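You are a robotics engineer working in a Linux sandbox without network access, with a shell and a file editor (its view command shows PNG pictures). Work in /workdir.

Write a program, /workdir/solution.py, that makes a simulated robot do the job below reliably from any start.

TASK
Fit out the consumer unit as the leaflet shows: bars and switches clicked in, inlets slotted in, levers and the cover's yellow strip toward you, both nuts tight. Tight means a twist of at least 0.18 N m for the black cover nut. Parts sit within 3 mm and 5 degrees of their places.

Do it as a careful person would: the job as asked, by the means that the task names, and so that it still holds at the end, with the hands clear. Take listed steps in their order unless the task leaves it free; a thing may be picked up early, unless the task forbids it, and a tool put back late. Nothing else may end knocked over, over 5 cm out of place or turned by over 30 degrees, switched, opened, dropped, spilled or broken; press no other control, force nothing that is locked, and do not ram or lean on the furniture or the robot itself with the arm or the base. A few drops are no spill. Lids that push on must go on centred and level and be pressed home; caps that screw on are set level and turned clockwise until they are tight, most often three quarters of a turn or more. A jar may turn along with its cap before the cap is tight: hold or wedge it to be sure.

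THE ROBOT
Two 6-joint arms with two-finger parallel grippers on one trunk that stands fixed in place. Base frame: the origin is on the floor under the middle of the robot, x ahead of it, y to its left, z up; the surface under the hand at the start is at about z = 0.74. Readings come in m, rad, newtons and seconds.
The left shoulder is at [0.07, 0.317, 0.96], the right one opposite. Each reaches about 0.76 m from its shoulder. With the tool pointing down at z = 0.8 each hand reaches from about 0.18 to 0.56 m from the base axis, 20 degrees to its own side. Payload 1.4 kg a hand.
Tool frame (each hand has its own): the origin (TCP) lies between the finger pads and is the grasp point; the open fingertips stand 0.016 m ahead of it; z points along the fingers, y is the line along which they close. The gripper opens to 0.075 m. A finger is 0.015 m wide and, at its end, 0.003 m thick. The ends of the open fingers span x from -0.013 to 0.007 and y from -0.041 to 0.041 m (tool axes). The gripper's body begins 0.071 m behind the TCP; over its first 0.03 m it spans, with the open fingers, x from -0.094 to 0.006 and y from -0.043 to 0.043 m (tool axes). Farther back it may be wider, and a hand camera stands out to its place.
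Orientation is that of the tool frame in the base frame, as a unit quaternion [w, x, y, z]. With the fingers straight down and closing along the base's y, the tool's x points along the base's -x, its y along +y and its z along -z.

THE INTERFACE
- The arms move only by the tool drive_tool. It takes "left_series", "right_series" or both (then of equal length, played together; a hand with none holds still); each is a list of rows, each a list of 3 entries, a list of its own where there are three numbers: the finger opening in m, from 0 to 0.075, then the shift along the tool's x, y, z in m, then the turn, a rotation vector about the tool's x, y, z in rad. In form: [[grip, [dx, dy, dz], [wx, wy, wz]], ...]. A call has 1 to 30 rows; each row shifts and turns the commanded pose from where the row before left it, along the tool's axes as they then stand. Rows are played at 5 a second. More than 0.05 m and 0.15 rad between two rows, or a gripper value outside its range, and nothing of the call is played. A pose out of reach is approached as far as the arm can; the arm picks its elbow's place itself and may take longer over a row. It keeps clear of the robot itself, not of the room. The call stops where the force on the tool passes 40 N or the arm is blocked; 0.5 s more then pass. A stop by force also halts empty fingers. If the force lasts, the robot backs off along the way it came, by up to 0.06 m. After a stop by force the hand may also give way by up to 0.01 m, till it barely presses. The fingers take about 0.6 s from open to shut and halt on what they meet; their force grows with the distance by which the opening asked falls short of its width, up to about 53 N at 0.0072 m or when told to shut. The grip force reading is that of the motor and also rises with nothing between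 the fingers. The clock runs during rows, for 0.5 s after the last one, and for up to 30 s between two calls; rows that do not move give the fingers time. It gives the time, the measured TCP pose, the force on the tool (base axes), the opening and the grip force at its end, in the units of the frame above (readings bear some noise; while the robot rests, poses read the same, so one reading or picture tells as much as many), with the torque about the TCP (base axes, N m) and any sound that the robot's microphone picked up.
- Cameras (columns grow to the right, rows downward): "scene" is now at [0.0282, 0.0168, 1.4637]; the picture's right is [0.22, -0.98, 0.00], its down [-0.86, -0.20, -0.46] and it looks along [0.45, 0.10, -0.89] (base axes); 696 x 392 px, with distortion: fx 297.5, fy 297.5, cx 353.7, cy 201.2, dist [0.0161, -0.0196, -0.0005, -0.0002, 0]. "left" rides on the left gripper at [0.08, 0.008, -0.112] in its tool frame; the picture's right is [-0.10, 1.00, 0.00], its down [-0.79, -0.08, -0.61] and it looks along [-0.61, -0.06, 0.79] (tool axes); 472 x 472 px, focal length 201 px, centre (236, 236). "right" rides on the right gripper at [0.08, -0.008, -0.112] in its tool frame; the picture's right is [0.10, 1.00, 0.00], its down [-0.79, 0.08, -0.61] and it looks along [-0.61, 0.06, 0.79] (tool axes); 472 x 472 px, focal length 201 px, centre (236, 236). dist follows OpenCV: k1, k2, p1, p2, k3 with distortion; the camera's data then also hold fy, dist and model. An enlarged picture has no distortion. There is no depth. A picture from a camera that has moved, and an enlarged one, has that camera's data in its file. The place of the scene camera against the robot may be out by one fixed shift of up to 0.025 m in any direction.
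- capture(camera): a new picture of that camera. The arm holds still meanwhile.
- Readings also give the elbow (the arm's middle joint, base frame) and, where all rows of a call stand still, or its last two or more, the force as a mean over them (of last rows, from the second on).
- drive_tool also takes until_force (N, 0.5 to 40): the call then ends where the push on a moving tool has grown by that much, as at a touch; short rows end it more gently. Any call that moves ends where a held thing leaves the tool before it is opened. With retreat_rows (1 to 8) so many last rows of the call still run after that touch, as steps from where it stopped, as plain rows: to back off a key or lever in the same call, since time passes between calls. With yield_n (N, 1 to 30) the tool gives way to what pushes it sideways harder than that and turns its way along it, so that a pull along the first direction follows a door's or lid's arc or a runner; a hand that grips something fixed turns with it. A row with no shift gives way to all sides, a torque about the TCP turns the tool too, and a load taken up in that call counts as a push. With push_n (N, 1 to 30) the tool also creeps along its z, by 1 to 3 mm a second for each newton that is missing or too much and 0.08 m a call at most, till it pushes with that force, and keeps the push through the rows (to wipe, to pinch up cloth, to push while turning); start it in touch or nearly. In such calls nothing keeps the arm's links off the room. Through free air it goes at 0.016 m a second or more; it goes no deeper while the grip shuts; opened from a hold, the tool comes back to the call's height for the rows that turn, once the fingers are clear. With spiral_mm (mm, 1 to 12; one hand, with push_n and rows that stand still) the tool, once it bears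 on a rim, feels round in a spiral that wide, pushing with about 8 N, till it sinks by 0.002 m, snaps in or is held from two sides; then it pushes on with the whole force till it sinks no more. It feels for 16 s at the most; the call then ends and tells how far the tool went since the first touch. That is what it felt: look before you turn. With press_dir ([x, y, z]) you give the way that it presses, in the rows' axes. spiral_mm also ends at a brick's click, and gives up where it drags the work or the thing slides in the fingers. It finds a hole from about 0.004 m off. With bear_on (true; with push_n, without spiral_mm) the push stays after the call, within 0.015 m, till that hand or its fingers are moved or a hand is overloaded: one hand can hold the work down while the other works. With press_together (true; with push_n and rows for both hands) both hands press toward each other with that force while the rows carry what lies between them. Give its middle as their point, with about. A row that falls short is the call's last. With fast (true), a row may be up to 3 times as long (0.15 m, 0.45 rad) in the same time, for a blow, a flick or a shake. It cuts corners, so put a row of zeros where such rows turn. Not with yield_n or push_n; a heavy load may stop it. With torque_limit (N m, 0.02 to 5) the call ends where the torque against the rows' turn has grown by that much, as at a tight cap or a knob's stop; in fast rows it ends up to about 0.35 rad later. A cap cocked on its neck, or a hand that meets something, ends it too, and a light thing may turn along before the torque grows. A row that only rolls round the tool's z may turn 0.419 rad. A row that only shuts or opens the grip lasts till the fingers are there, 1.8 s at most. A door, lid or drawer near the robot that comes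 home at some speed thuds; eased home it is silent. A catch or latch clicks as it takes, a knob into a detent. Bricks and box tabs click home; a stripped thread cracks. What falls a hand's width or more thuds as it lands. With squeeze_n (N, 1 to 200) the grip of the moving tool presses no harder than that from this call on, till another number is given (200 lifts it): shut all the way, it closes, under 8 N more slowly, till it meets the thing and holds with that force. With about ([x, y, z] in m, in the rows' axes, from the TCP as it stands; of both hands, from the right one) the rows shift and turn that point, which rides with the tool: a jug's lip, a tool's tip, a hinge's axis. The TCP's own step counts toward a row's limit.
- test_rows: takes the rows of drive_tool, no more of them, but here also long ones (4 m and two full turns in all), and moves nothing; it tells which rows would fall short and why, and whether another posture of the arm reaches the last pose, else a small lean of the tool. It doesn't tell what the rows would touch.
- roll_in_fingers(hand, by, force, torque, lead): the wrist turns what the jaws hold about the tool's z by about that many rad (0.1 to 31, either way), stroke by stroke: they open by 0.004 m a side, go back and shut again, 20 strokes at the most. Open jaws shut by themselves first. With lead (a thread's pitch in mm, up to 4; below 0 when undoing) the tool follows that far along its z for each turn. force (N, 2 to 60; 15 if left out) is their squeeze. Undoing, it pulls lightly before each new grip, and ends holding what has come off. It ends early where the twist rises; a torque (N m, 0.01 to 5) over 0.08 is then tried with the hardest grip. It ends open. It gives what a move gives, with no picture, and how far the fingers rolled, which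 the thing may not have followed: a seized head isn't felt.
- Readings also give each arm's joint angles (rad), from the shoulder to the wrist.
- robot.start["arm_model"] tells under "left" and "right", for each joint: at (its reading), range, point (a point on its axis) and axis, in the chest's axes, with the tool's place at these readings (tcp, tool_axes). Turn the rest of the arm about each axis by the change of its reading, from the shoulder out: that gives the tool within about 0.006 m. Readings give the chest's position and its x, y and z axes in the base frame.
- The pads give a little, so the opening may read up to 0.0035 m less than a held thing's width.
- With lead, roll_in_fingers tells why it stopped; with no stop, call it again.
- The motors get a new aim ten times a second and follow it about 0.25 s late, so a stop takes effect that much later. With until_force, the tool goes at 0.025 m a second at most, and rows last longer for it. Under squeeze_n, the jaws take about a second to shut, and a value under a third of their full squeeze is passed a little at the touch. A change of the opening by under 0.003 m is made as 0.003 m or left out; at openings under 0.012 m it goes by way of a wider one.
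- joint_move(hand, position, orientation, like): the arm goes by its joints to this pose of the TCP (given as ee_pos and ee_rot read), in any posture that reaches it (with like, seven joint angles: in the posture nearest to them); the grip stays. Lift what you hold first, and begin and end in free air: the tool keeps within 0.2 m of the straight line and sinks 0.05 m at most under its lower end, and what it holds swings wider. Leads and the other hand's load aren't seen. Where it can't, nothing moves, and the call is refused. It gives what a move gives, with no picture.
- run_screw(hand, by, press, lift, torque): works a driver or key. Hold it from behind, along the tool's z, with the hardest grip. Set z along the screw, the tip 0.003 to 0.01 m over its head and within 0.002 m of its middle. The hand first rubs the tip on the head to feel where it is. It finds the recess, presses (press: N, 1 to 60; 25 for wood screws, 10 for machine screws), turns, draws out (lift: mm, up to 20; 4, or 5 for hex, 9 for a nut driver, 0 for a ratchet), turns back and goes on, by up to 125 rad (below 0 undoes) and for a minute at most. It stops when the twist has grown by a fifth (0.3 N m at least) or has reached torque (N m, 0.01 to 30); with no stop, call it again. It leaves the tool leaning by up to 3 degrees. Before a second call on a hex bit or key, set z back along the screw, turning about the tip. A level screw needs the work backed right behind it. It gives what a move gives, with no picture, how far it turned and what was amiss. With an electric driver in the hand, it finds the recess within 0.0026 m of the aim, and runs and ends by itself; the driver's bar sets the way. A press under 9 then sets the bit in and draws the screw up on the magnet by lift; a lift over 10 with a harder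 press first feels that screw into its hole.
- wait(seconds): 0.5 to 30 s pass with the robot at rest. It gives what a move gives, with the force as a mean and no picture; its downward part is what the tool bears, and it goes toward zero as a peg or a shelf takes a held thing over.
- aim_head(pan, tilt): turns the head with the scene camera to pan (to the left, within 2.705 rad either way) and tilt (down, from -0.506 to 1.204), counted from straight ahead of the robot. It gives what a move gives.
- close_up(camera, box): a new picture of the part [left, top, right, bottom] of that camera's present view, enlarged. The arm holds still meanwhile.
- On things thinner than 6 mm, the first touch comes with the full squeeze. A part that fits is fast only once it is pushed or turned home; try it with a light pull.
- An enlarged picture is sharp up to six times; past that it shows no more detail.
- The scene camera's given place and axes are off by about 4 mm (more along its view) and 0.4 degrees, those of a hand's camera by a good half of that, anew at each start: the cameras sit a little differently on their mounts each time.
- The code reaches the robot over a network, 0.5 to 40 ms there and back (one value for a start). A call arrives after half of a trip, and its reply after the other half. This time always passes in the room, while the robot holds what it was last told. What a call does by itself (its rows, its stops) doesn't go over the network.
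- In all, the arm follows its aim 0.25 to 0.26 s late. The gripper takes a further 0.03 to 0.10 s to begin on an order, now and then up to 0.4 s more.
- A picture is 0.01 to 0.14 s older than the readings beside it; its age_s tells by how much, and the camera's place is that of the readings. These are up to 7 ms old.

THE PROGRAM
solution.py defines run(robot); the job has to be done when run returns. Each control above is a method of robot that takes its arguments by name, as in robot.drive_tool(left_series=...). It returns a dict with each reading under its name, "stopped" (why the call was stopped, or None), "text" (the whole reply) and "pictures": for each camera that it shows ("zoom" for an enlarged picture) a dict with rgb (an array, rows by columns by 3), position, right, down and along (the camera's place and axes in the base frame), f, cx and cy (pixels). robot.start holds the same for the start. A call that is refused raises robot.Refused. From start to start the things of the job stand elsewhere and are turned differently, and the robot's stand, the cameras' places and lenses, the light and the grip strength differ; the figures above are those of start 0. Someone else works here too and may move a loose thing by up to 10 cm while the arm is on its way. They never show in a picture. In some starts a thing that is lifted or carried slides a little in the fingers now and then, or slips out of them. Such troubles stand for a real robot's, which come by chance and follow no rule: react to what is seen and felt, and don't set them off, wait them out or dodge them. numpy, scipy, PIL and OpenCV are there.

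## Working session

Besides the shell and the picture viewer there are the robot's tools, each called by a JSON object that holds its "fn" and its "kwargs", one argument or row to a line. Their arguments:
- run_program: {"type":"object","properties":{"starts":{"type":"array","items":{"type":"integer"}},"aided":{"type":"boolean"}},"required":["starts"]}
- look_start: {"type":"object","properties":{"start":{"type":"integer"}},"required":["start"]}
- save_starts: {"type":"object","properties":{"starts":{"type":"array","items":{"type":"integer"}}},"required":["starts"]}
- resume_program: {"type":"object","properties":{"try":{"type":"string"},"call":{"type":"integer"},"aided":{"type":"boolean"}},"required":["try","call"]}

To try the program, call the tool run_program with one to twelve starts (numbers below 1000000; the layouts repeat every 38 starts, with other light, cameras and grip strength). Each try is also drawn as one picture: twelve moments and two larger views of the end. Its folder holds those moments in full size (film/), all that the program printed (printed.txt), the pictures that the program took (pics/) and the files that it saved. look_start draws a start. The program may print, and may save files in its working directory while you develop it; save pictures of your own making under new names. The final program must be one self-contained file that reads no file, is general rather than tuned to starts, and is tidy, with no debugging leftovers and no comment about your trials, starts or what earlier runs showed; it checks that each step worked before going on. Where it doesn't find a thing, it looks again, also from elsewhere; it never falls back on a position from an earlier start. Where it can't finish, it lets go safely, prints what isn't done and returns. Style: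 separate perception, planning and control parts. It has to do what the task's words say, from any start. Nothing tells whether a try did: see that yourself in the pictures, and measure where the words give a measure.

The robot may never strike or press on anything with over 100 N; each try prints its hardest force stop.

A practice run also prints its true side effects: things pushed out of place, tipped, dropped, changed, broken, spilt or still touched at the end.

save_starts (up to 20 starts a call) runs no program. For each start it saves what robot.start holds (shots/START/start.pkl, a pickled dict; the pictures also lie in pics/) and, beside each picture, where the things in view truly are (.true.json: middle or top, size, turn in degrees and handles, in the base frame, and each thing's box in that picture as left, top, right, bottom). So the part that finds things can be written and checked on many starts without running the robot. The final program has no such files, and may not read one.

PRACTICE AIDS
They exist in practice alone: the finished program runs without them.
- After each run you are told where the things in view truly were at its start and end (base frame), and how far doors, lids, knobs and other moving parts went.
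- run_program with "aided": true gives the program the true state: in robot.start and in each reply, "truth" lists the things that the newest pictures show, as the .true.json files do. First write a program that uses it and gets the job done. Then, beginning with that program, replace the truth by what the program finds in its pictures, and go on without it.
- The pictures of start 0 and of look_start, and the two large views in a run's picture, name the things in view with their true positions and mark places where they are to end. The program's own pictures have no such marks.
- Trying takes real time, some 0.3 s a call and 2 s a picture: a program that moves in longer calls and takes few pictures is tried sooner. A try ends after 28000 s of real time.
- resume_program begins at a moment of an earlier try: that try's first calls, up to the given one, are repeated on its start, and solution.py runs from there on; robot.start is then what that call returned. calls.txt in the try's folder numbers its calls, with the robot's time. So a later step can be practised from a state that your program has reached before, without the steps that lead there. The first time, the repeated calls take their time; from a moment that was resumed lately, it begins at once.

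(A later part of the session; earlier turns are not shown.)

```bash
cd /workdir/dev; cat src/e_detect.py src/f_track.py src/g_world.py
```

```text
# ======================================================================================
# Perception: finding things on the table
# ======================================================================================

USUAL_UPS = {"main switch": (EZ, EX, -EX), "leakage switch": (EZ, EX, -EX),
             "earth bar": (EZ, EY), "neutral bar": (EZ, EY), "leaflet": (rot(25 * DEG * EX) @ EZ,)}
FALLEN_UPS = {"main switch": (EY, -EY), "leakage switch": (EY, -EY), "breaker": (EX, -EX, EY, -EY),
              "earth bar": (EX,), "neutral bar": (EX,), "inlet": (EY,), "nut": (-EZ, unit((0, 1, 0.31)))}


def stitched(tiles):
    """One picture's data from enlarged parts of the same view."""
    f = np.mean([t["f"] for t in tiles])
    low = np.min([-np.array([t["cx"], t["cy"]]) / t["f"] for t in tiles], 0)
    high = np.max([(np.array(t["rgb"].shape[1::-1]) - (t["cx"], t["cy"])) / t["f"] for t in tiles], 0)
    (width, height), (cx, cy) = ((high - low) * f).astype(int), -low * f
    rgb = np.zeros((height, width, 3), np.uint8)
    for t in tiles:
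        k = f / t["f"]
        warp = np.array([[k, 0, cx - 0.5 - k * (t["cx"] + 1.5)], [0, k, cy - 0.5 - k * (t["cy"] + 1.5)]])
        padded = cv2.copyMakeBorder(t["rgb"], 2, 2, 2, 2, cv2.BORDER_REPLICATE)
        cv2.warpAffine(padded, warp, (width, height), rgb, cv2.INTER_LINEAR, cv2.BORDER_TRANSPARENT)
    return dict(tiles[0], rgb=rgb, f=f, cx=cx, cy=cy)


def coloured_like(picture, body, others, count=900):
    """How well a body's colours match the picture: the share, and a weighted area (cm2)."""
    pixels, step = picture.grid(apply(body.T, body.shape.corners), count)
    scenery = Scenery(picture, [body] + list(others))
    solid, depth, _ = scenery.cast(pixels)
    mine = scenery.body[solid] == 0
    due, seen = classify(scenery.colour)[solid[mine]], picture.classes_at(pixels[mine])
    plain = np.isin(due, (LIGHT, DARK))
    match = np.where(due == seen, 1, 0.4 * (plain & np.isin(seen, (LIGHT, DARK))))
    area = (100 * step * depth[mine] / picture.f) ** 2
    return match.sum() / (len(match) + 1), float((area * np.where(plain, 2 * match - 1, 4 * match - 1)).sum())


def interfere(a, b):
    """Whether two bodies would take up the same room."""
    for one, other in ((a, b), (b, a)):
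        core = one.shape.middle + 0.7 * (one.shape.points[:60] - one.shape.middle)
        heights = other.shape.planes[..., :3] @ apply(inv(other.T) @ one.T, core).T - other.shape.planes[..., 3:]
        if (heights < 0).all(1).any(0).mean() > 0.15:
            return True
    return False


def near(body, others, margin=0.02):
    return [other for other in others if other is not body
            and np.linalg.norm(other.middle - body.middle) < other.shape.radius + body.shape.radius + margin]


def read_lever(picture, body, others):
    """Settles the side of a switch's lever and notes how red it is; the outline tells neither."""
    kinds = WIDE_SWITCHES if body.kind in WIDE_SWITCHES else [body.kind]
    poses = [body.T, body.T @ pose(rotation=rot(np.pi * EZ))]
    match = np.array([[coloured_like(picture, Body(kind, T), others, 5000)[1] for T in poses] for kind in kinds])
    body.T = poses[int(match[:, 1].max() > match[:, 0].max() + 0.03)]
    body.redness += match[0].max() - match[-1].max()


def sort_wide_switches(bodies):
    """Makes the reddest of the wide switches the main one."""
    wide = sorted((body for body in bodies if body.kind in WIDE_SWITCHES), key=lambda body: -body.redness)
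    for body, kind in zip(wide, sorted((body.kind for body in wide), key=WIDE_SWITCHES.index)):
        body.kind = kind


class Finder:
    """Searches a picture, laid flat on the table's plane, for the top views of things."""
    CELL = 1.25 * MM
    DIRECTIONS = 8

    def __init__(self, picture, low=(0.05, -0.9), high=(1.25, 0.9)):
        self.picture, self.low = picture, np.array(low)
        x, y = np.mgrid[low[0]:high[0]:self.CELL, low[1]:high[1]:self.CELL]
        pixels = picture.project(np.dstack([x, y, np.full_like(x, TABLE_Z)])).astype(np.float32)
        self.seen = picture.holds(pixels)
        self.classes = cv2.remap(picture.classes, pixels, None, cv2.INTER_NEAREST, borderValue=DARK)
        self.table = self._table_outline()
        self.on_table = cv2.fillConvexPoly(np.zeros_like(self.classes), self.table, 1)
        flat = cv2.GaussianBlur(np.log(sample(picture.image, pixels) + 12) @ CONTRAST.T.astype(np.float32), (0, 0), 0.6)
        dx, dy = (cv2.Sobel(flat, -1, *order, scale=0.25) for order in ((0, 1), (1, 0)))
        twice, strength = (dx + 1j * dy) ** 2 @ np.ones(3, np.complex64), (dx * dx + dy * dy).sum(2)
        self.direction = self._direction(np.angle(twice) / 2)
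        self.edge = (strength > 0.06 ** 2) & (cv2.dilate(self.classes, np.ones((3, 3))) != WOODEN)

    def _direction(self, angle):
        return np.round(angle / np.pi * self.DIRECTIONS).astype(int) % self.DIRECTIONS

    def _table_outline(self):
        wood = cv2.morphologyEx((self.classes == WOODEN).astype(np.uint8), cv2.MORPH_OPEN, np.ones((7, 7)))
        pieces = cv2.findContours(wood, cv2.RETR_EXTERNAL, cv2.CHAIN_APPROX_SIMPLE)[0]
        return cv2.convexHull(max(pieces, key=cv2.contourArea, default=np.zeros((1, 1, 2), np.int32)))

    @functools.cache
    def _marks(self, stride):
        """For each cell, bits for its colour class and for the directions of the edges near it."""
        marks = np.left_shift(1 << self.DIRECTIONS, self.classes.astype(np.uint16))
        disc = cv2.getStructuringElement(cv2.MORPH_ELLIPSE, (stride + 1 | 1,) * 2)
        for d in range(self.DIRECTIONS):
            marks |= cv2.dilate((self.edge & (self.direction == d)).astype(np.uint8), disc) << d
        return (marks * self.on_table).ravel()

    @staticmethod
    @functools.cache
    def _top_view(kind, up):
        """Points on a resting thing with their colour bits, and points on its edges with their normals' angles."""
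        body = Body(kind, resting(kind, up))
        view = {"rgb": np.zeros((400, 400, 3)), "f": 3 * 180 / body.shape.radius, "cx": 200, "cy": 200}
        above = Picture(view, None, pose((0, 0, TABLE_Z + 3), np.diag([1, -1, -1])))
        pixels, _ = above.grid(apply(body.T, body.shape.corners), 400)
        scenery = Scenery(above, [body])
        solid, depth, _ = scenery.cast(pixels)
        hits = np.random.default_rng(0).permutation(np.flatnonzero((solid >= 0) & (depth > 2.9)))[:40]
        faces = apply(above.T, above.rays(pixels[hits]) * depth[hits, None])
        bits = 1 << Finder.DIRECTIONS + classify(scenery.colour[solid[hits]]).astype(int)
        faces[::4] = faces[::4] * (0.9, 0.9, 0) + (0, 0, TABLE_Z + 5 * MM)
        bits[::4] = 0xFE << Finder.DIRECTIONS
        outline = Outline(above, [body], most=600)
        outline.keep(outline.local[:, 2] > 2.9)
        beside = np.vstack([outline.pixels + side * 12 * outline.across for side in SIDES])
        bare = np.random.default_rng(0).permutation(np.flatnonzero(scenery.cast(beside)[0] < 0))[:24]
        around = apply(above.T, above.rays(beside[bare]) * np.tile(outline.local[:, 2], 2)[bare, None])
        faces, bits = np.vstack([faces, around]), np.r_[bits, [1 << Finder.DIRECTIONS + WOODEN] * len(bare)]
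        edges, along = apply(body.T, outline.points[:60]), outline.directions[:60] @ body.T[:3, :3].T
        return faces, bits.astype(np.uint16), edges, np.arctan2(along[:, 1], along[:, 0]) + np.pi / 2

    def guesses(self, kind, up, taken, count):
        """The best matching places of a thing that rests with this axis up, away from those taken."""
        faces, bits, edges, normals = self._top_view(kind, tuple(up))
        radius, eye = SHAPES[kind].radius, self.picture.T[:3, 3]
        stride = 7 if radius > 0.1 else 3 if radius > 0.05 else 2
        marks = self._marks(stride)
        room = cv2.erode(self.on_table, np.ones((9, 9)))
        room &= cv2.dilate((self.seen & (self.classes != WOODEN)).astype(np.uint8), np.ones((stride ** 2,) * 2))
        for body in taken:
            corners = apply(body.T, body.shape.corners)
            behind = self.picture.on_level(self.picture.project(corners), np.minimum(corners[..., 2:], TABLE_Z + 0.03))
            for hidden in (behind[..., 1::-1] - self.low[::-1]) / self.CELL:
                cv2.fillConvexPoly(room, cv2.convexHull(np.clip(hidden, -3000, 3000).astype(np.int32)), 0)
        places = self.low + np.argwhere(room[::stride, ::stride]) * stride * self.CELL

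        def cells(xy):
            return (np.round(xy / self.CELL) @ (self.classes.shape[1], 1)).astype(np.int32)

        points = np.vstack([faces, edges])
        spread = ((eye[2] - TABLE_Z) / np.maximum(eye[2] - points[:, 2], 0.02))[:, None]
        starts = cells(spread[:, None] * (places - eye[:2]))
        found = [np.zeros((0, 4))]
        for yaw in np.arange(0, 2 * np.pi, 1.2 * stride * self.CELL / radius):
            offsets = cells(spread * (points @ rot(yaw * EZ).T)[:, :2] + eye[:2] - self.low)[:, None]
            due = np.r_[bits, 1 << self._direction(normals + yaw - 0.12) | 1 << self._direction(normals + yaw + 0.12)]
            due = due.astype(np.uint16)[:, None]
            likely = np.flatnonzero((marks.take(starts[:10] + offsets[:10], mode="clip") & due[:10] > 0).sum(0) >= 5)
            hits = marks.take(starts[:, likely] + offsets, mode="clip") & due > 0
            score = (hits[:len(faces)].mean(0) + hits[len(faces):].mean(0)) / 2
            found.append(np.column_stack([score, places[likely], np.full(len(likely), yaw)])[score > 0.4])
        found, best = np.vstack(found), []
        while len(found) and len(best) < count:
            _, x, y, yaw = found[found[:, 0].argmax()]
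            best.append(Body(kind, resting(kind, up, x, y, yaw)))
            found = found[np.hypot(found[:, 1] - x, found[:, 2] - y) > 0.4 * radius]
        return best

    def find(self, kinds, known, fallen=False):
        """Bodies of the listed kinds, as far as the picture shows them beside those known."""
        wanted, found, options = list(kinds), [], []
        for kind in dict.fromkeys(wanted):
            for up in USUAL_UPS.get(kind, (EZ,)) + FALLEN_UPS.get(kind, ()) * fallen:
                options += self.guesses(kind, up, known, wanted.count(kind) + 3)
        worth = {body: self._worth(body, known, 0.45) for body in options}
        while worth and max(worth.values()) > 0:
            guess = max(worth, key=worth.get)
            del worth[guess]
            body = self.polished(guess, known + found) if guess.kind in wanted else None
            if body and not any(interfere(body, other) for other in near(body, known + found)):
                wanted.remove(body.kind)
                found.append(body)
                for other in near(body, worth):
                    worth[other] = 0 if interfere(body, other) else self._worth(other, known + found, 0.45)
        for body in found:
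            if body.kind in SWITCHES:
                read_lever(self.picture, body, near(body, known + found))
        return found + self.find(wanted, known + found, fallen) if found and wanted else found

    def polished(self, guess, known):
        """The best fit near a guess; rows of holes and screws also fit one step further on."""
        shifts = [side * 8 * MM * axis for axis in guess.T[:3, :3].T if abs(axis[2]) < 0.1 for side in SIDES]
        options = [guess] + [Body(guess.kind, shifted(guess.T, shift)) for shift in shifts]
        worth = [self._worth(body, known, 0.62) for body in options]
        return options[np.argmax(worth)] if max(worth) > 0 else None

    def _worth(self, body, known, least):
        others = near(body, known)
        fit = Fit([self.picture], [body], [sliding(body, 4 * MM, 8 * DEG)], others, reaches=(6, 3), most=150)
        share, area = coloured_like(self.picture, body, others, 400)
        support, _ = fit.support()
        body.q = (round(support, 2), round(share, 2))
        return area * support ** 6 if support > least and share > 0.5 else 0

    def find_large(self, kind, known):
        """The one large thing of this kind, in a picture whose camera may be higher or lower than given."""
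        options = []
        for guess in self.guesses(kind, USUAL_UPS.get(kind, (EZ,))[0], known, 3):
            for body in (guess, Body(kind, turned(guess.T, np.pi * EZ))):
                trial = copy.copy(self.picture)
                freedoms = [sliding(body, 0.01, 3 * DEG), Freedom([trial], body.middle, (0, 0, 0.015), 0, trial.T[:3, :3])]
                options.append((Fit([trial], [body], freedoms, known, (14, 7, 3), 120).support()[0], body))
        support, body = max(options, key=lambda option: option[0], default=(0, None))
        return [body] if support > 0.3 else []


def survey(picture, kinds):
    """The table's outline and the things on it; sets the camera's height and tilt right on the way."""
    def settle(bodies, spread, reaches):
        camera = Freedom([picture], picture.T[:3, 3], (0, 0, 0.015), (0.3 * DEG, 0.3 * DEG, 0))
        Fit([picture], bodies, [camera] + [sliding(body, spread, 2 * DEG) for body in bodies], (), reaches, 150)

    finder, bodies = Finder(picture), []
    for kind in ("leaflet", "unit", "cover"):
        bodies += finder.find_large(kind, bodies)
    if bodies:
        settle(bodies, 0.02, (16, 8, 4))
        finder = Finder(picture)
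        bodies = [finder.polished(body, []) or body for body in bodies]
        bodies += finder.find([kind for kind in kinds if kind != "cover"], bodies)
        sort_wide_switches(bodies)
        settle(bodies, 0.01, (3, 3))
    return finder.low + finder.table[:, 0, ::-1] * finder.CELL, bodies


# ======================================================================================
# Perception: where a hand truly is
# ======================================================================================


class ArmModel:
    """Learns from the hand's camera how the true tool pose differs from the motors' readings.

    A Kalman filter holds six values each for: the place of the arm's foot, the joints' offsets,
    their sag, their play, the play taken up by weight, the tool's seat, and a rest that is
    only valid near the present posture.
    """
    FOOT, OFFSET, SAG, PLAY, DROOP, SEAT, REST = (slice(k, k + 6) for k in range(0, 42, 6))
    SPREAD = 1e-3 * np.array([15, 15, 3, 3, 3, 10, 15, 15, 15, 40, 40, 40, 0, 3, 3, 8, 8, 8, 1, 1, 1, 1.5, 1.5, 1.5,
                              0, 0, 0, 3, 3, 3, 3, 3, 3, 20, 20, 20, 0.8, 0.8, 0.8, 3, 3, 3])
    HALF_PLAY = 0.003

    def __init__(self, kinematics):
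        self.kinematics = kinematics
        self.values, self.covariance = np.zeros(42), np.diag(self.SPREAD ** 2)
        self.values[self.PLAY] = -self.HALF_PLAY * np.array([1, 0, 0, 0.4, 0.4, 0.4])

    def _motion(self, *parts):
        twist = sum(self.values[part] for part in parts)
        return pose(twist[:3], rot(twist[3:]))

    def _joint_errors(self, q, play):
        """The matrix that turns the filter's values into errors of the joint angles."""
        points, axes, T = self.kinematics.chain(q)
        weights = ((15, points[1:3].mean(0), 1), (15, (points[2] + 2 * points[3]) / 3, 2),
                   (4, points[4] + 0.04 * axes[4], 3), (8, apply(T, (-0.04, 0, -0.09)), 5))
        load = sum((np.cross(place - points, -weight * EZ) * axes).sum(1) * (np.arange(6) <= link)
                   for weight, place, link in weights)
        factors = (0, 1, load, play, np.tanh(load / 0.08), 0, 0)
        return np.hstack([np.eye(6) * factor for factor in factors])

    def tool(self, q, play=0.0):
        true = q + self._joint_errors(q, play) @ self.values
        return self._motion(self.FOOT) @ self.kinematics.forward(true) @ self._motion(self.SEAT, self.REST)

    def rough_chain(self, q):
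        """Joints' points and axes and the tool's pose for many readings, without sag and play."""
        points, axes, T = self.kinematics.chain(q + self.values[self.OFFSET])
        foot = self._motion(self.FOOT)
        return apply(foot, points), axes, foot @ T @ self._motion(self.SEAT, self.REST)

    def rough_joints(self, T):
        """Readings for many tool poses, without sag and play, and their room to the limits."""
        plain = inv(self._motion(self.FOOT)) @ T @ inv(self._motion(self.SEAT, self.REST))
        return self.kinematics.inverse(plain, self.values[self.OFFSET])

    def joints(self, T, play=0.0):
        q, _ = self.rough_joints(T)
        return q + self.values[self.OFFSET] - self._joint_errors(q, play) @ self.values

    def moved(self, change):
        """Forgets the local rest as the joints move away."""
        keep = np.ones(42)
        keep[self.REST] = np.exp(-0.15 - np.linalg.norm(change) / 0.7)
        self.values *= keep
        self.covariance = self.covariance * np.outer(keep, keep) + np.diag((1 - keep ** 2) * self.SPREAD ** 2)

    def _effect(self, q, play):
        T = self.kinematics.forward(q)
        H = self.kinematics.jacobian(q + self.values[self.OFFSET]) @ self._joint_errors(q, play)
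        H[:, self.SEAT] = H[:, self.REST] = np.kron(np.eye(2), self.tool(q, play)[:3, :3])
        H[:, self.FOOT] = np.eye(6)
        H[:3, 3:6] = np.cross(np.eye(3), T[:3, 3]).T
        return H

    def doubt(self, q, play):
        """A root of the covariance of the tool's shift and turn."""
        H = self._effect(q, play)
        return np.linalg.cholesky(H @ self.covariance @ H.T)

    def learn(self, q, play, T, left):
        """Takes in that the tool was seen at T; `left` is the covariance left, in units of the doubt."""
        root = self.doubt(q, play)
        gain = np.linalg.solve(root, self._effect(q, play) @ self.covariance).T
        for _ in range(3):
            now = self.tool(q, play)
            self.values += gain @ np.linalg.solve(root, np.r_[T[:3, 3] - now[:3, 3], rotvec(T @ inv(now))])
        self.covariance += gain @ (left - np.eye(6)) @ gain.T


def align_roughly(picture, freedom, world, carried):
    """Moves a badly known camera until the picture shows wood where the table is bare."""
    grid = np.mgrid[4:picture.size[0]:14, 4:picture.size[1]:14].reshape(2, -1).T.astype(float)
    scenery = Scenery(picture, carried + world.bodies)
    solid, depth, _ = scenery.cast(grid)
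    on_things = scenery.body[solid] >= len(carried)
    things = apply(picture.T, picture.rays(grid[on_things]) * depth[on_things, None])
    wood = picture.on_level(grid[solid < 0], TABLE_Z)
    wood = wood[world.inside_table(wood) > 0][::2]
    random = np.random.default_rng(0)
    mean, covariance = np.zeros(6), np.eye(6)
    for _ in range(6):
        amounts = random.multivariate_normal(mean, covariance, 1000)
        twists = amounts @ freedom.basis.T
        moved = (np.vstack([things, wood]) - freedom.pivot - twists[:, None, :3]) @ rot(twists[:, 3:]) + freedom.pivot
        wooden = picture.classes_at(picture.project(moved)) == WOODEN
        score = wooden[:, len(things):].sum(1) - wooden[:, :len(things)].sum(1) - 0.3 * (amounts ** 2).sum(1)
        best = amounts[np.argsort(-score)[:50]]
        mean, covariance = best.mean(0), np.cov(best.T)
    freedom.move(best[0])


class World:
    """What is known of the table and of the things on it."""

    def __init__(self, outline, bodies):
        self.bodies = bodies
        self.trunk = Body("trunk", np.eye(4))
        hull = ConvexHull(outline)
        self.table_edges = hull.equations

    @property
    def unit(self):
        return next(body for body in self.bodies if body.kind == "unit")

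    def loose(self, kind=None):
        return [body for body in self.bodies if not body.fixed and kind in (None, body.kind)]

    def others(self, body):
        return [other for other in self.bodies + [self.trunk] if other is not body]

    def inside_table(self, points):
        """How far points lie inside the table's edge."""
        return -(points[:, :2] @ self.table_edges[:, :2].T + self.table_edges[:, 2]).max(1)

    def has_room(self, body, T):
        """Whether a thing could rest at T, on the table and clear of all others."""
        points = apply(T, body.shape.points[:300])
        overhang = 0.03 if body.kind == "cover" else -0.01
        return self.inside_table(points).min() > -overhang and all(
            other.shape.distance(apply(inv(other.T), points), 0.01).min() > 8 * MM for other in self.others(body))
```

```bash
cd /workdir/dev; cat src/h_plan.py src/i_arm.py
```

```text
# ======================================================================================
# Planning: grasps, set-downs and ways
# ======================================================================================

PAD = np.array([-1, 0, 8]) * MM  # the point of the tool that is put on a pinch
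OPEN, FINGER_GAP = 0.075, 6 * MM
TILTS = np.arange(0, 360, 5) * DEG


def mirrored(*points):
    return sorted({(sx * x, sy * y, z) for x, y, z in points for sx in SIDES for sy in SIDES})


def pinches(kind):
    """Where a thing can be held: closing axis, width, points (mm), cost to carry and to mount it so."""
    never = np.inf
    if kind in SWITCHES:
        width, aside = (17.7, 2) if kind == "breaker" else (35.7, 7)
        return [(EY, 44.2, [(0, 0, 56)], 0, 0), (EY, 44.2, [(0, 0, 58.5)], 0.05, 0.05),
                (EY, 44.2, mirrored((aside, 0, 58)), 0.1, never), (EX, width, [(0, 0, 48)], 0.1, never),
                (EX, width, mirrored((0, 26, 32)), 0.4, never), (EZ, 44, mirrored((aside, 34, 22)), 0.5, never)]
    if kind in BARS:
        return [(EY, 13, [(0, 0, 12)], 0, 0), (EY, 13, [(0, 0, 14.5)], 0.1, 0.1),
                (EX, 60, mirrored((0, 3.5, 11)), 0.05, never), (EX, 60, mirrored((0, 4.5, 14)), 0.15, never),
                (EX, 60, mirrored((0, 6, 14)), 0.3, never), (EX, 60, [(0, 0, 16.5)], 0.3, 0.8),
                (EZ, 26, mirrored((0, 3.5, 13)), 0.2, never), (EZ, 26, mirrored((14, 6, 13)), 0.4, never)]
    if kind == "inlet":
        return [(EY, 14.8, [(0, 0, 22)], 0, 0), (EY, 14.8, [(0, 0, 29)], 0.1, 0.1),
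                (EX, 44, [(0, 0, 24)], 0.2, never), (EX, 44, [(0, 0, 35), (0, 0, 37.5)], 0.4, 0.8),
                (EX, 44, mirrored((0, 2.5, 24), (0, 5, 26)), 0.3, never), (EZ, 36, mirrored((0, 2.5, 18)), 0.2, never)]
    if kind == "nut":
        return [(EX, 24, [(0, 0, 21)], 0, 0), (EX, 24, mirrored((0, 0, 15), (0, 2, 20)), 0.3, never)]
    return [(EY, 52.8, [(0, 0, 43)], 0, 0), (EY, 52.8, [(0, 0, 45.5)], 0.2, 0.2),
            (EY, 52.8, mirrored((40, 0, 43)), 0.5, 0.5), (EY, 52.8, mirrored((80, 0, 43)), 1.2, never)]


class Grasps:
    """All grasps of one kind of thing, as arrays over (pinch and side, tilt)."""

    def __init__(self, kind):
        poses, rest = [], []
        for axis, width, points, carry, mount in pinches(kind):
            for point, side in itertools.product(points, SIDES):
                across = np.roll(axis, 1)
                R = rot(TILTS[:, None] * axis) @ np.column_stack([np.cross(side * axis, across), side * axis, across])
                poses.append(pose(np.array(point) * MM - R @ PAD, R))
                rest.append((width * MM, carry, mount))
        self.T = np.array(poses)
        self.width, carry, self.mount_cost = np.repeat(np.array(rest).T[..., None], len(TILTS), 2)
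        centres = gripper_points(self.T, self.width + 2 * FINGER_GAP)
        slack = (SHAPES[kind].distance(centres, 0.04) - GRIPPER[:, 3]).min(-1)
        self.cost = np.where(slack > 1.4 * MM, carry, np.inf)


grasps_of = functools.cache(Grasps)


def gripper_spheres():
    """Spheres that fill the shut gripper: centre, radius, and the side to which each opens."""
    rows = [(-44, 0, z, 30, 0) for z in (-100, -130, -160)] + [(-83, 0, -98, 15, 0), (88, 0, -123, 17, 0)]
    rows += [(x, 0, -122, 9, 0) for x in (0, 20, 40, 60)]
    rows += [(x, y, -76, 12, 0) for x in (-82, -57, -31, -6) for y in (-33, -11, 11, 33)]
    for side in SIDES:
        rows += [(x, side * y, z, 2, side) for x, z in ((-92, -54), (4, -54), (-44, -65)) for y in (6, 18, 30)]
        for z in (14.6, 10, 5, -1, -8, -16, -25, -35, -48):
            back = np.interp(-z, (-16, 34, 48), (-5, -54, -78))
            radius = np.interp(-z, (-16, 10, 52), (1.3, 4, 13))
            count = int(np.ceil((6.5 - back) / (radius + 6))) + 1
            rows += [(x, side * radius, z, radius, side) for x in np.linspace(back + 1.4 * radius, 6.5 - radius, count)]
    return np.array(rows) * (MM, MM, MM, MM, 1)


GRIPPER = gripper_spheres()


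def gripper_points(T, opening):
    local = GRIPPER[:, :3] + (np.asarray(opening)[..., None] / 2 * GRIPPER[:, 4])[..., None] * EY
    return local @ np.swapaxes(T[..., :3, :3], -1, -2) + T[..., None, :3, 3]


def arm_spheres(model, q, opening):
    """Centres and radii, margins included, of spheres round gripper, wrist and forearm."""
    joints, axes, T = model.rough_chain(q)
    wrist = [joints[:, 4] + s * axes[:, 4] for s in (0, 0.035, 0.07)]
    forearm = [joints[:, 3] + s * (joints[:, 2] - joints[:, 3]) for s in (0, 0.2, 0.4)]
    centres = np.concatenate([gripper_points(T, opening), np.stack(wrist + forearm, 1)], 1)
    return centres, np.r_[GRIPPER[:, 3] + 0.03 * np.linalg.norm(GRIPPER[:, :3] - 2 * PAD, axis=1), [0.048] * 6]


def slack(centres, radii, bodies, far=0.03):
    """For each set of spheres, its distance from each body, up to `far`."""
    result = np.full((len(centres), len(bodies)), far)
    points, radii = centres.reshape(-1, 3), np.broadcast_to(radii, centres.shape[:2]).ravel()
    (x, y, z), reach = np.ascontiguousarray(points.T), radii + far
    for k, body in enumerate(bodies):
        middle, half = body.middle, np.abs(body.T[:3, :3]) @ (body.shape.high - body.shape.middle)
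        close = np.flatnonzero(np.abs(y - middle[1]) < half[1] + reach)
        close = close[(np.abs(x[close] - middle[0]) < half[0] + reach[close]) & (z[close] < middle[2] + half[2] + reach[close])]
        if len(close):
            distance = body.shape.distance(apply(inv(body.T), points[close]), reach[close]) - radii[close]
            np.minimum.at(result[:, k], close // centres.shape[1], distance)
    return result


def same_poses(kind, T):
    """The poses in which a thing looks and fits as in this one."""
    count = 24 if kind == "nut" else 2 if kind in BARS + ("inlet",) else 1
    return list(T @ pose(rotation=rot(np.arange(count)[:, None] * 2 * np.pi / count * EZ)))


Move = collections.namedtuple("Move", "cost hand width pick place target final blockers")


class Planner:
    """Finds the cheapest chain of grasps and set-downs that brings a thing to its place."""
    LIFT = 0.06
    LEAST_ROOM = 0.05
    BLOCKER_COST = 2.5

    def __init__(self, world, models):
        self.world, self.models = world, models

    def free_spots(self, body, away_from=(), count=6):
        """Roomy places on the table, well apart and within easy reach."""
        x, y = np.mgrid[0.22:0.62:0.015, -0.66:0.67:0.015].reshape(2, -1)
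        spots = np.column_stack([x, y, np.full_like(x, TABLE_Z)])
        need = 0.1 if body.kind == "cover" else body.shape.radius
        room = slack(spots[:, None], 0.0, self.world.others(body), need + 0.08).min(1) - need
        room = np.minimum(room, 3 * (self.world.inside_table(spots) - need - 0.01))
        reach = np.array([np.linalg.norm(spots[:, :2] - m.kinematics.root[:2], axis=1) for m in self.models.values()])
        usable = (room > 8 * MM) & (reach.min(0) < 0.52)
        for other in away_from:
            usable &= np.linalg.norm(spots - other.middle, axis=1) > 0.15
        strain = np.maximum(np.abs(reach - 0.38) - 0.06, 0)
        chosen = []
        for cost in itertools.islice(itertools.cycle((strain[0], strain[1], strain.sum(0))), count):
            worth = np.where(usable, room - cost - 0.05 * np.linalg.norm(spots - body.middle, axis=1), -np.inf)
            if worth.max() > -np.inf:
                chosen.append(spots[worth.argmax()])
                usable &= np.linalg.norm(spots - chosen[-1], axis=1) > 0.07
        return chosen

    def _stations(self, body, away_from=()):
        """Poses in which the thing could be set down on the way: as it rests now, or upright."""
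        up = np.round(body.T[2, :3])
        ups = [EZ] if up[2] > 0 else [EZ, up] if up[2] == 0 and body.kind != "nut" else [EZ, FALLEN_UPS["nut"][1]]
        return [resting(body.kind, up, x, y, yaw) for x, y, _ in self.free_spots(body, away_from)
                for up in ups for yaw in np.arange(0, 360, 20) * DEG]

    def _reach_costs(self, grasps, poses):
        """Costs over (pose, hand, pinch, tilt) as far as the arms' reach and the table decide them."""
        costs = np.full((len(poses), len(HANDS)) + grasps.cost.shape, np.inf, np.float32)
        heights = poses[:, 2].round(4)
        for height in np.unique(heights, axis=0):
            rows = np.flatnonzero((heights == height).all(1))
            T = poses[rows[0]] @ grasps.T
            level = (np.abs(T[..., 2, 1]) < 0.15) & (T[..., 2, 2] < -0.2) & np.isfinite(grasps.cost)
            low = gripper_points(T[level], grasps.width[level])[..., 2] - GRIPPER[:, 3] + 0.04 * (GRIPPER[:, 2] - 0.016)
            pinch, tilt = np.argwhere(level)[low.min(1) > TABLE_Z + MM].T
            tools = poses[rows, None] @ grasps.T[pinch, tilt]
            for h, hand in enumerate(HANDS):
                (q, room), (_, above) = (self.models[hand].rough_joints(shifted(tools, z * EZ)) for z in (0, self.LIFT))
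                room = np.minimum(np.minimum(room, above), 1.25 - np.abs(q[..., 4]))
                cost = grasps.cost[pinch, tilt] / 2 + 0.3 * (1 + tools[..., 2, 2]) + 0.5 * np.exp(-np.abs(room) / 0.12)
                costs[rows[:, None], h, pinch, tilt] = np.where(room > self.LEAST_ROOM, cost, np.inf)
        return costs

    def _slack(self, hand, tools, widths, bodies):
        q, _ = self.models[hand].rough_joints(tools)
        return slack(*arm_spheres(self.models[hand], q, widths + 2 * FINGER_GAP), bodies, 0.012)

    def _add_clutter(self, costs, grasps, T, bodies, prices):
        """Adds to one pose's costs what it takes to pass close by bodies or to move them away."""
        for h, hand in enumerate(HANDS):
            open_ = np.isfinite(costs[h])
            if open_.any():
                gaps = self._slack(hand, T @ grasps.T[open_], grasps.width[open_], bodies)
                costs[h][open_] += np.where(gaps < MM, prices, 0).sum(1) + 0.4 * np.exp(-np.abs(gaps).min(1) / (3 * MM))

    def first_move(self, body, place=None, keep=(), shunned=()):
        """The first move toward a place in the unit, or, without one, out of the way of those to keep."""
        grasps, others = grasps_of(body.kind), self.world.others(body)
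        starts = same_poses(body.kind, body.T) if body.kind == "nut" else [body.T]
        goals = [] if place is None else same_poses(body.kind, place)
        stations = self._stations(body, keep)
        poses = np.array(starts + stations + goals)
        role = np.repeat(["start", "station", "goal"], [len(starts), len(stations), len(goals)])
        costs = self._reach_costs(grasps, poses)
        upright = -grasps.T[..., 2, 2]
        costs[role == "goal"] += grasps.mount_cost + (60 if body.kind == "nut" else 6) * (1 - upright)
        for tool in shunned:
            likeness = np.einsum("ij,...ij", tool[:3, :3], (poses[role == "start", None, None] @ grasps.T)[..., :3, :3])
            costs[role == "start"] += 0.6 * (likeness > 2.85)[:, None]
        checked = np.zeros(len(poses), bool)
        while True:
            cost, chain, (h, pinch, tilt) = self._cheapest(costs, role, "goal" if goals else "station")
            if not np.isfinite(cost):
                return None
            if checked[chain].all():
                break
            for node in set(chain) - set(np.flatnonzero(checked)):
                movable = [not (b.fixed or b in keep or b.kind == "cover" or role[node] == "station") for b in others]
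                self._add_clutter(costs[node], grasps, poses[node], others, np.where(movable, self.BLOCKER_COST, np.inf))
                if role[node] == "station" and not self.world.has_room(body, poses[node]):
                    costs[node] = np.inf
                checked[node] = True
        pick, width = poses[chain[0]] @ grasps.T[pinch, tilt], grasps.width[pinch, tilt]
        final = role[chain[1]] == "goal"
        lean = 0 if final else min(self.LEANS, key=lambda k: costs[chain[1], h, pinch].take(tilt + k, mode="wrap") + self.LEANS[k])
        tool = poses[chain[1]] @ grasps.T[pinch].take(tilt + lean, 0, mode="wrap")
        gaps = self._slack(HANDS[h], np.array([pick, tool]), np.full(2, width), others).min(0)
        return Move(cost, HANDS[h], width, pick, tool, poses[chain[1]], final, [b for b, g in zip(others, gaps) if g < MM])

    # A thing may be let go leaning by so many steps of tilt, at this cost; it then settles by itself.
    LEANS = {0: 0, 1: 0.15, -1: 0.15, 2: 0.5, -2: 0.5}

    def _cheapest(self, costs, role, aim):
        """The cost of the best chain, the poses along it, and its first grasp."""
        arrive = costs.copy()
        for lean, price in self.LEANS.items():
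            np.minimum(arrive, np.roll(costs, -lean, -1) + price, arrive, where=(role == "station")[:, None, None, None])
        leave, arrive = costs.reshape(len(costs), -1), arrive.reshape(len(costs), -1)
        ends = np.where(role == aim, 0, np.inf).astype(np.float32)
        to_go = ends
        for _ in range(4):
            holding = arrive + np.where(role == "start", np.inf, to_go)[:, None]
            options = 1 + leave + holding.min(0)
            to_go = np.minimum(ends, options.min(1))
        chain = [np.where(role == "start", to_go, np.inf).argmin()]
        while role[chain[-1]] != aim and np.isfinite(to_go[chain[-1]]):
            chain.append(holding[:, options[chain[-1]].argmin()].argmin())
        self.chain = [(role[n], np.unravel_index(options[n].argmin(), costs.shape[1:])) for n in chain[:-1]]
        return to_go[chain[0]], chain, np.unravel_index(options[chain[0]].argmin(), costs.shape[1:])


# ======================================================================================
# Control: one arm
# ======================================================================================


class Trouble(Exception):
    """A step did not work as planned."""


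class Arm:
    """Drives one arm to true poses in spite of its friction, and keeps track of what it holds."""
    ROW_SHIFT, ROW_TURN = 0.04, 0.12
    CLEAR_VIEW = (88, 0, 384, 296)  # the part of the hand camera's view above the gripper's body

    def __init__(self, robot, hand):
        self.robot, self.hand, start = robot, hand, robot.start
        self.kinematics = Kinematics(hand, start["arm_model"][hand], np.array(start["chest position"]))
        self.model = ArmModel(self.kinematics)
        self.q, self.play = self.kinematics.from_reading(start[hand + "_joint angles"]), np.zeros(6)
        self.note(start)
        self.mount = inv(self.read_pose) @ camera_pose(start["pictures"][hand])
        self.command, self.grip = self.q, OPEN
        self.lag = np.outer(SIDES, (0.007, 0.016, 0.012, 0.011, 0.01, 0.008))
        self.colours = None
        self.held, self.hold = None, np.eye(4)

    def note(self, reply):
        q = self.kinematics.from_reading(reply[self.hand + "_joint angles"])
        self.model.moved(q - self.q)
        self.q, self.reply = q, reply
        self.opening = reply[self.hand + "_gripper_width"]
        self.force = np.array(reply[self.hand + "_wrist_force"])
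        rotation = Rotation.from_quat(np.roll(reply[self.hand + "_ee_rot"], -1))
        self.read_pose = pose(reply[self.hand + "_ee_pos"], rotation.as_matrix())

    @property
    def pose(self):
        return self.model.tool(self.q, self.play)

    def jump(self, q):
        """Goes to these joint angles by the robot's own way; only for free air."""
        T = self.kinematics.forward(q)
        quaternion = np.roll(Rotation.from_matrix(T[:3, :3]).as_quat(), 1)
        self.play = np.clip(self.play + (q - self.q) / ArmModel.HALF_PLAY, -1, 1)
        self.note(self.robot.joint_move(hand=self.hand, position=T[:3, 3].tolist(), orientation=quaternion.tolist()))
        self.command = np.array(q)

    def send(self, commands, **options):
        """Plays commanded joint angles as rows of the tool."""
        poses = self.kinematics.forward(np.vstack([self.command, commands]))
        rows = []
        for before, after in zip(poses, poses[1:]):
            distance, angle = gap(before, after)
            count = int(max(distance / 0.049, angle / 0.148)) + 1
            parts = between(before, after, np.linspace(0, 1, count + 1))
            rows += [[float(self.grip), step[:3, 3].tolist(), rotvec(step).tolist()] for step in inv(parts[:-1]) @ parts[1:]]
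        for first in range(0, len(rows), 30):
            self.note(self.robot.drive_tool(**{self.hand + "_series": rows[first:first + 30]}, **options))
            if self.reply["stopped"]:
                self.command = self.q
                raise Trouble("the %s arm was stopped: %s" % (self.hand, self.reply["stopped"]))
        self.command = commands[-1]

    def follow(self, way, speed=1.0):
        """Brings the joints' readings along a way, easing in and out and leading them by their friction."""
        way = np.vstack([self.q, way])
        poses = self.kinematics.forward(way)
        lengths = [max(np.divide(gap(a, b), (self.ROW_SHIFT, self.ROW_TURN))) for a, b in zip(poses, poses[1:])]
        along = np.cumsum([0] + lengths)
        count = int(1.3 * along[-1] / speed) + 3
        stops = along[-1] * (1 - np.cos(np.linspace(0, np.pi, count + 1))) / 2
        rows = np.column_stack([np.interp(stops, along, joint) for joint in way.T])
        middle, half = self.lag.mean(0), (self.lag[1] - self.lag[0]) / 2
        lead, commands = np.clip((self.command - self.q - middle) / half, -1, 1), []
        for before, after in zip(rows, rows[1:]):
            lead = np.clip(lead + (after - before) / 0.0008, -1, 1)
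            self.play = np.clip(self.play + (after - before) / ArmModel.HALF_PLAY, -1, 1)
            commands.append(after + middle + half * lead)
        self.send(commands)
        short = rows[-1] - self.q
        self.play = np.clip(self.play - short / ArmModel.HALF_PLAY * (np.abs(self.q - rows[0]) < 0.006), -1, 1)
        log("follow", self.hand, rows[0], rows[-1], self.q, self.command, lead, len(commands))
        self.lag += np.clip(short, -0.01, 0.01) * (0.35 + 0.25 * np.outer(SIDES, lead)) * (np.abs(lead) == 1)
        self.lag = self.lag.mean(0) + np.outer(SIDES, np.clip((self.lag[1] - self.lag[0]) / 2, 0.003, 0.03))

    def joints_for(self, T):
        """The readings at which the tool gets to T from here, with the play taken up on the way."""
        change = self.model.joints(T, self.play) - self.q
        return self.model.joints(T, np.where(np.abs(change) > 0.001, np.sign(change), self.play))

    def move(self, T, speed=0.3):
        """Brings the tool to T in a straight line."""
        count = int(gap(self.pose, T)[0] / 0.015) + 1
        way = [self.joints_for(step) for step in between(self.pose, T, np.arange(1, count + 1) / count)]
        self.follow(np.clip(way, self.kinematics.low + 0.02, self.kinematics.high - 0.02), speed)

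    def set_grip(self, opening, **options):
        self.grip = min(opening, OPEN)
        self.send([self.command], **options)

    def fingers(self):
        T = self.pose
        return [Body("finger " + name, T @ pose(side * self.opening / 2 * EY)) for name, side in zip("-+", SIDES)]

    def picture(self, wide=False):
        if wide:
            data = self.robot.capture(camera=self.hand)["pictures"][self.hand]
            data = dict(data, rgb=data["rgb"][:self.CLEAR_VIEW[3]])
        else:
            data = self.robot.close_up(camera=self.hand, box=list(self.CLEAR_VIEW))["pictures"]["zoom"]
        if self.colours is None:
            self.colours = colour_table(data["rgb"])
        return Picture(data, self.colours, self.pose @ self.mount)

    def find_own_fingers(self):
        """Corrects where the camera sits on the gripper."""
        picture = self.picture(wide=True)
        fit = Fit([picture], self.fingers(), [Freedom([picture], picture.T[:3, 3], 3 * MM)], (), (12, 6, 3, 3), 400)
        say("mount", self.hand, ((inv(self.pose) @ picture.T - self.mount)[:3, 3] / MM), fit.support())
        if fit.support()[0] > 0.5:
            self.mount = inv(self.pose) @ picture.T

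    def look(self, world, wide=False):
        """Measures the tool, what it holds and the loose things near it; gives the picture and its fit."""
        picture = self.picture(wide)
        start, root, hold = self.pose, self.model.doubt(self.q, self.play), self.hold
        seen = [body for body in world.bodies if body.kind != "leaflet"
                and np.linalg.norm(body.middle - start[:3, 3]) < body.shape.radius + (0.45 if wide else 0.25)
                and picture.holds(picture.project(apply(body.T, body.shape.points[:100]))).sum() > 8]
        before = [body.T for body in seen]
        for rough in (np.linalg.norm(root[3:]) > 0.025, True):
            picture.T = start @ self.mount
            for body, T in zip(seen, before):
                body.T = T
            fingers, held = self.fingers(), [self.held] * bool(self.held)
            own = Freedom([picture] + fingers + held, start[:3, 3], basis=root)
            for body in held:
                body.T = start @ hold
            if rough:
                align_roughly(picture, own, world, fingers + held)
            freedoms = [own] + [sliding(body, 2 * MM, 2 * DEG) for body in seen if not body.fixed]
            freedoms += [Freedom([body], own.pivot, (3 * MM, MM, 3 * MM), (2 * DEG, 5 * DEG, 2 * DEG), start[:3, :3]) for body in held]
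            fit = Fit([picture], seen + held or [world.unit], freedoms, fingers + [b for b in world.bodies if b.kind == "leaflet"], (12, 6, 3))
            if rough or fit.support()[0] > 0.5:
                break
        fit.picture = picture
        if fit.support()[0] > 0.4:
            tool = picture.T @ inv(self.mount)
            self.model.learn(self.q, self.play, tool, np.linalg.inv(fit.information)[:6, :6])
            if self.held:
                self.hold = inv(tool) @ self.held.T
        show(self, fit, start, rough)
        return fit
```

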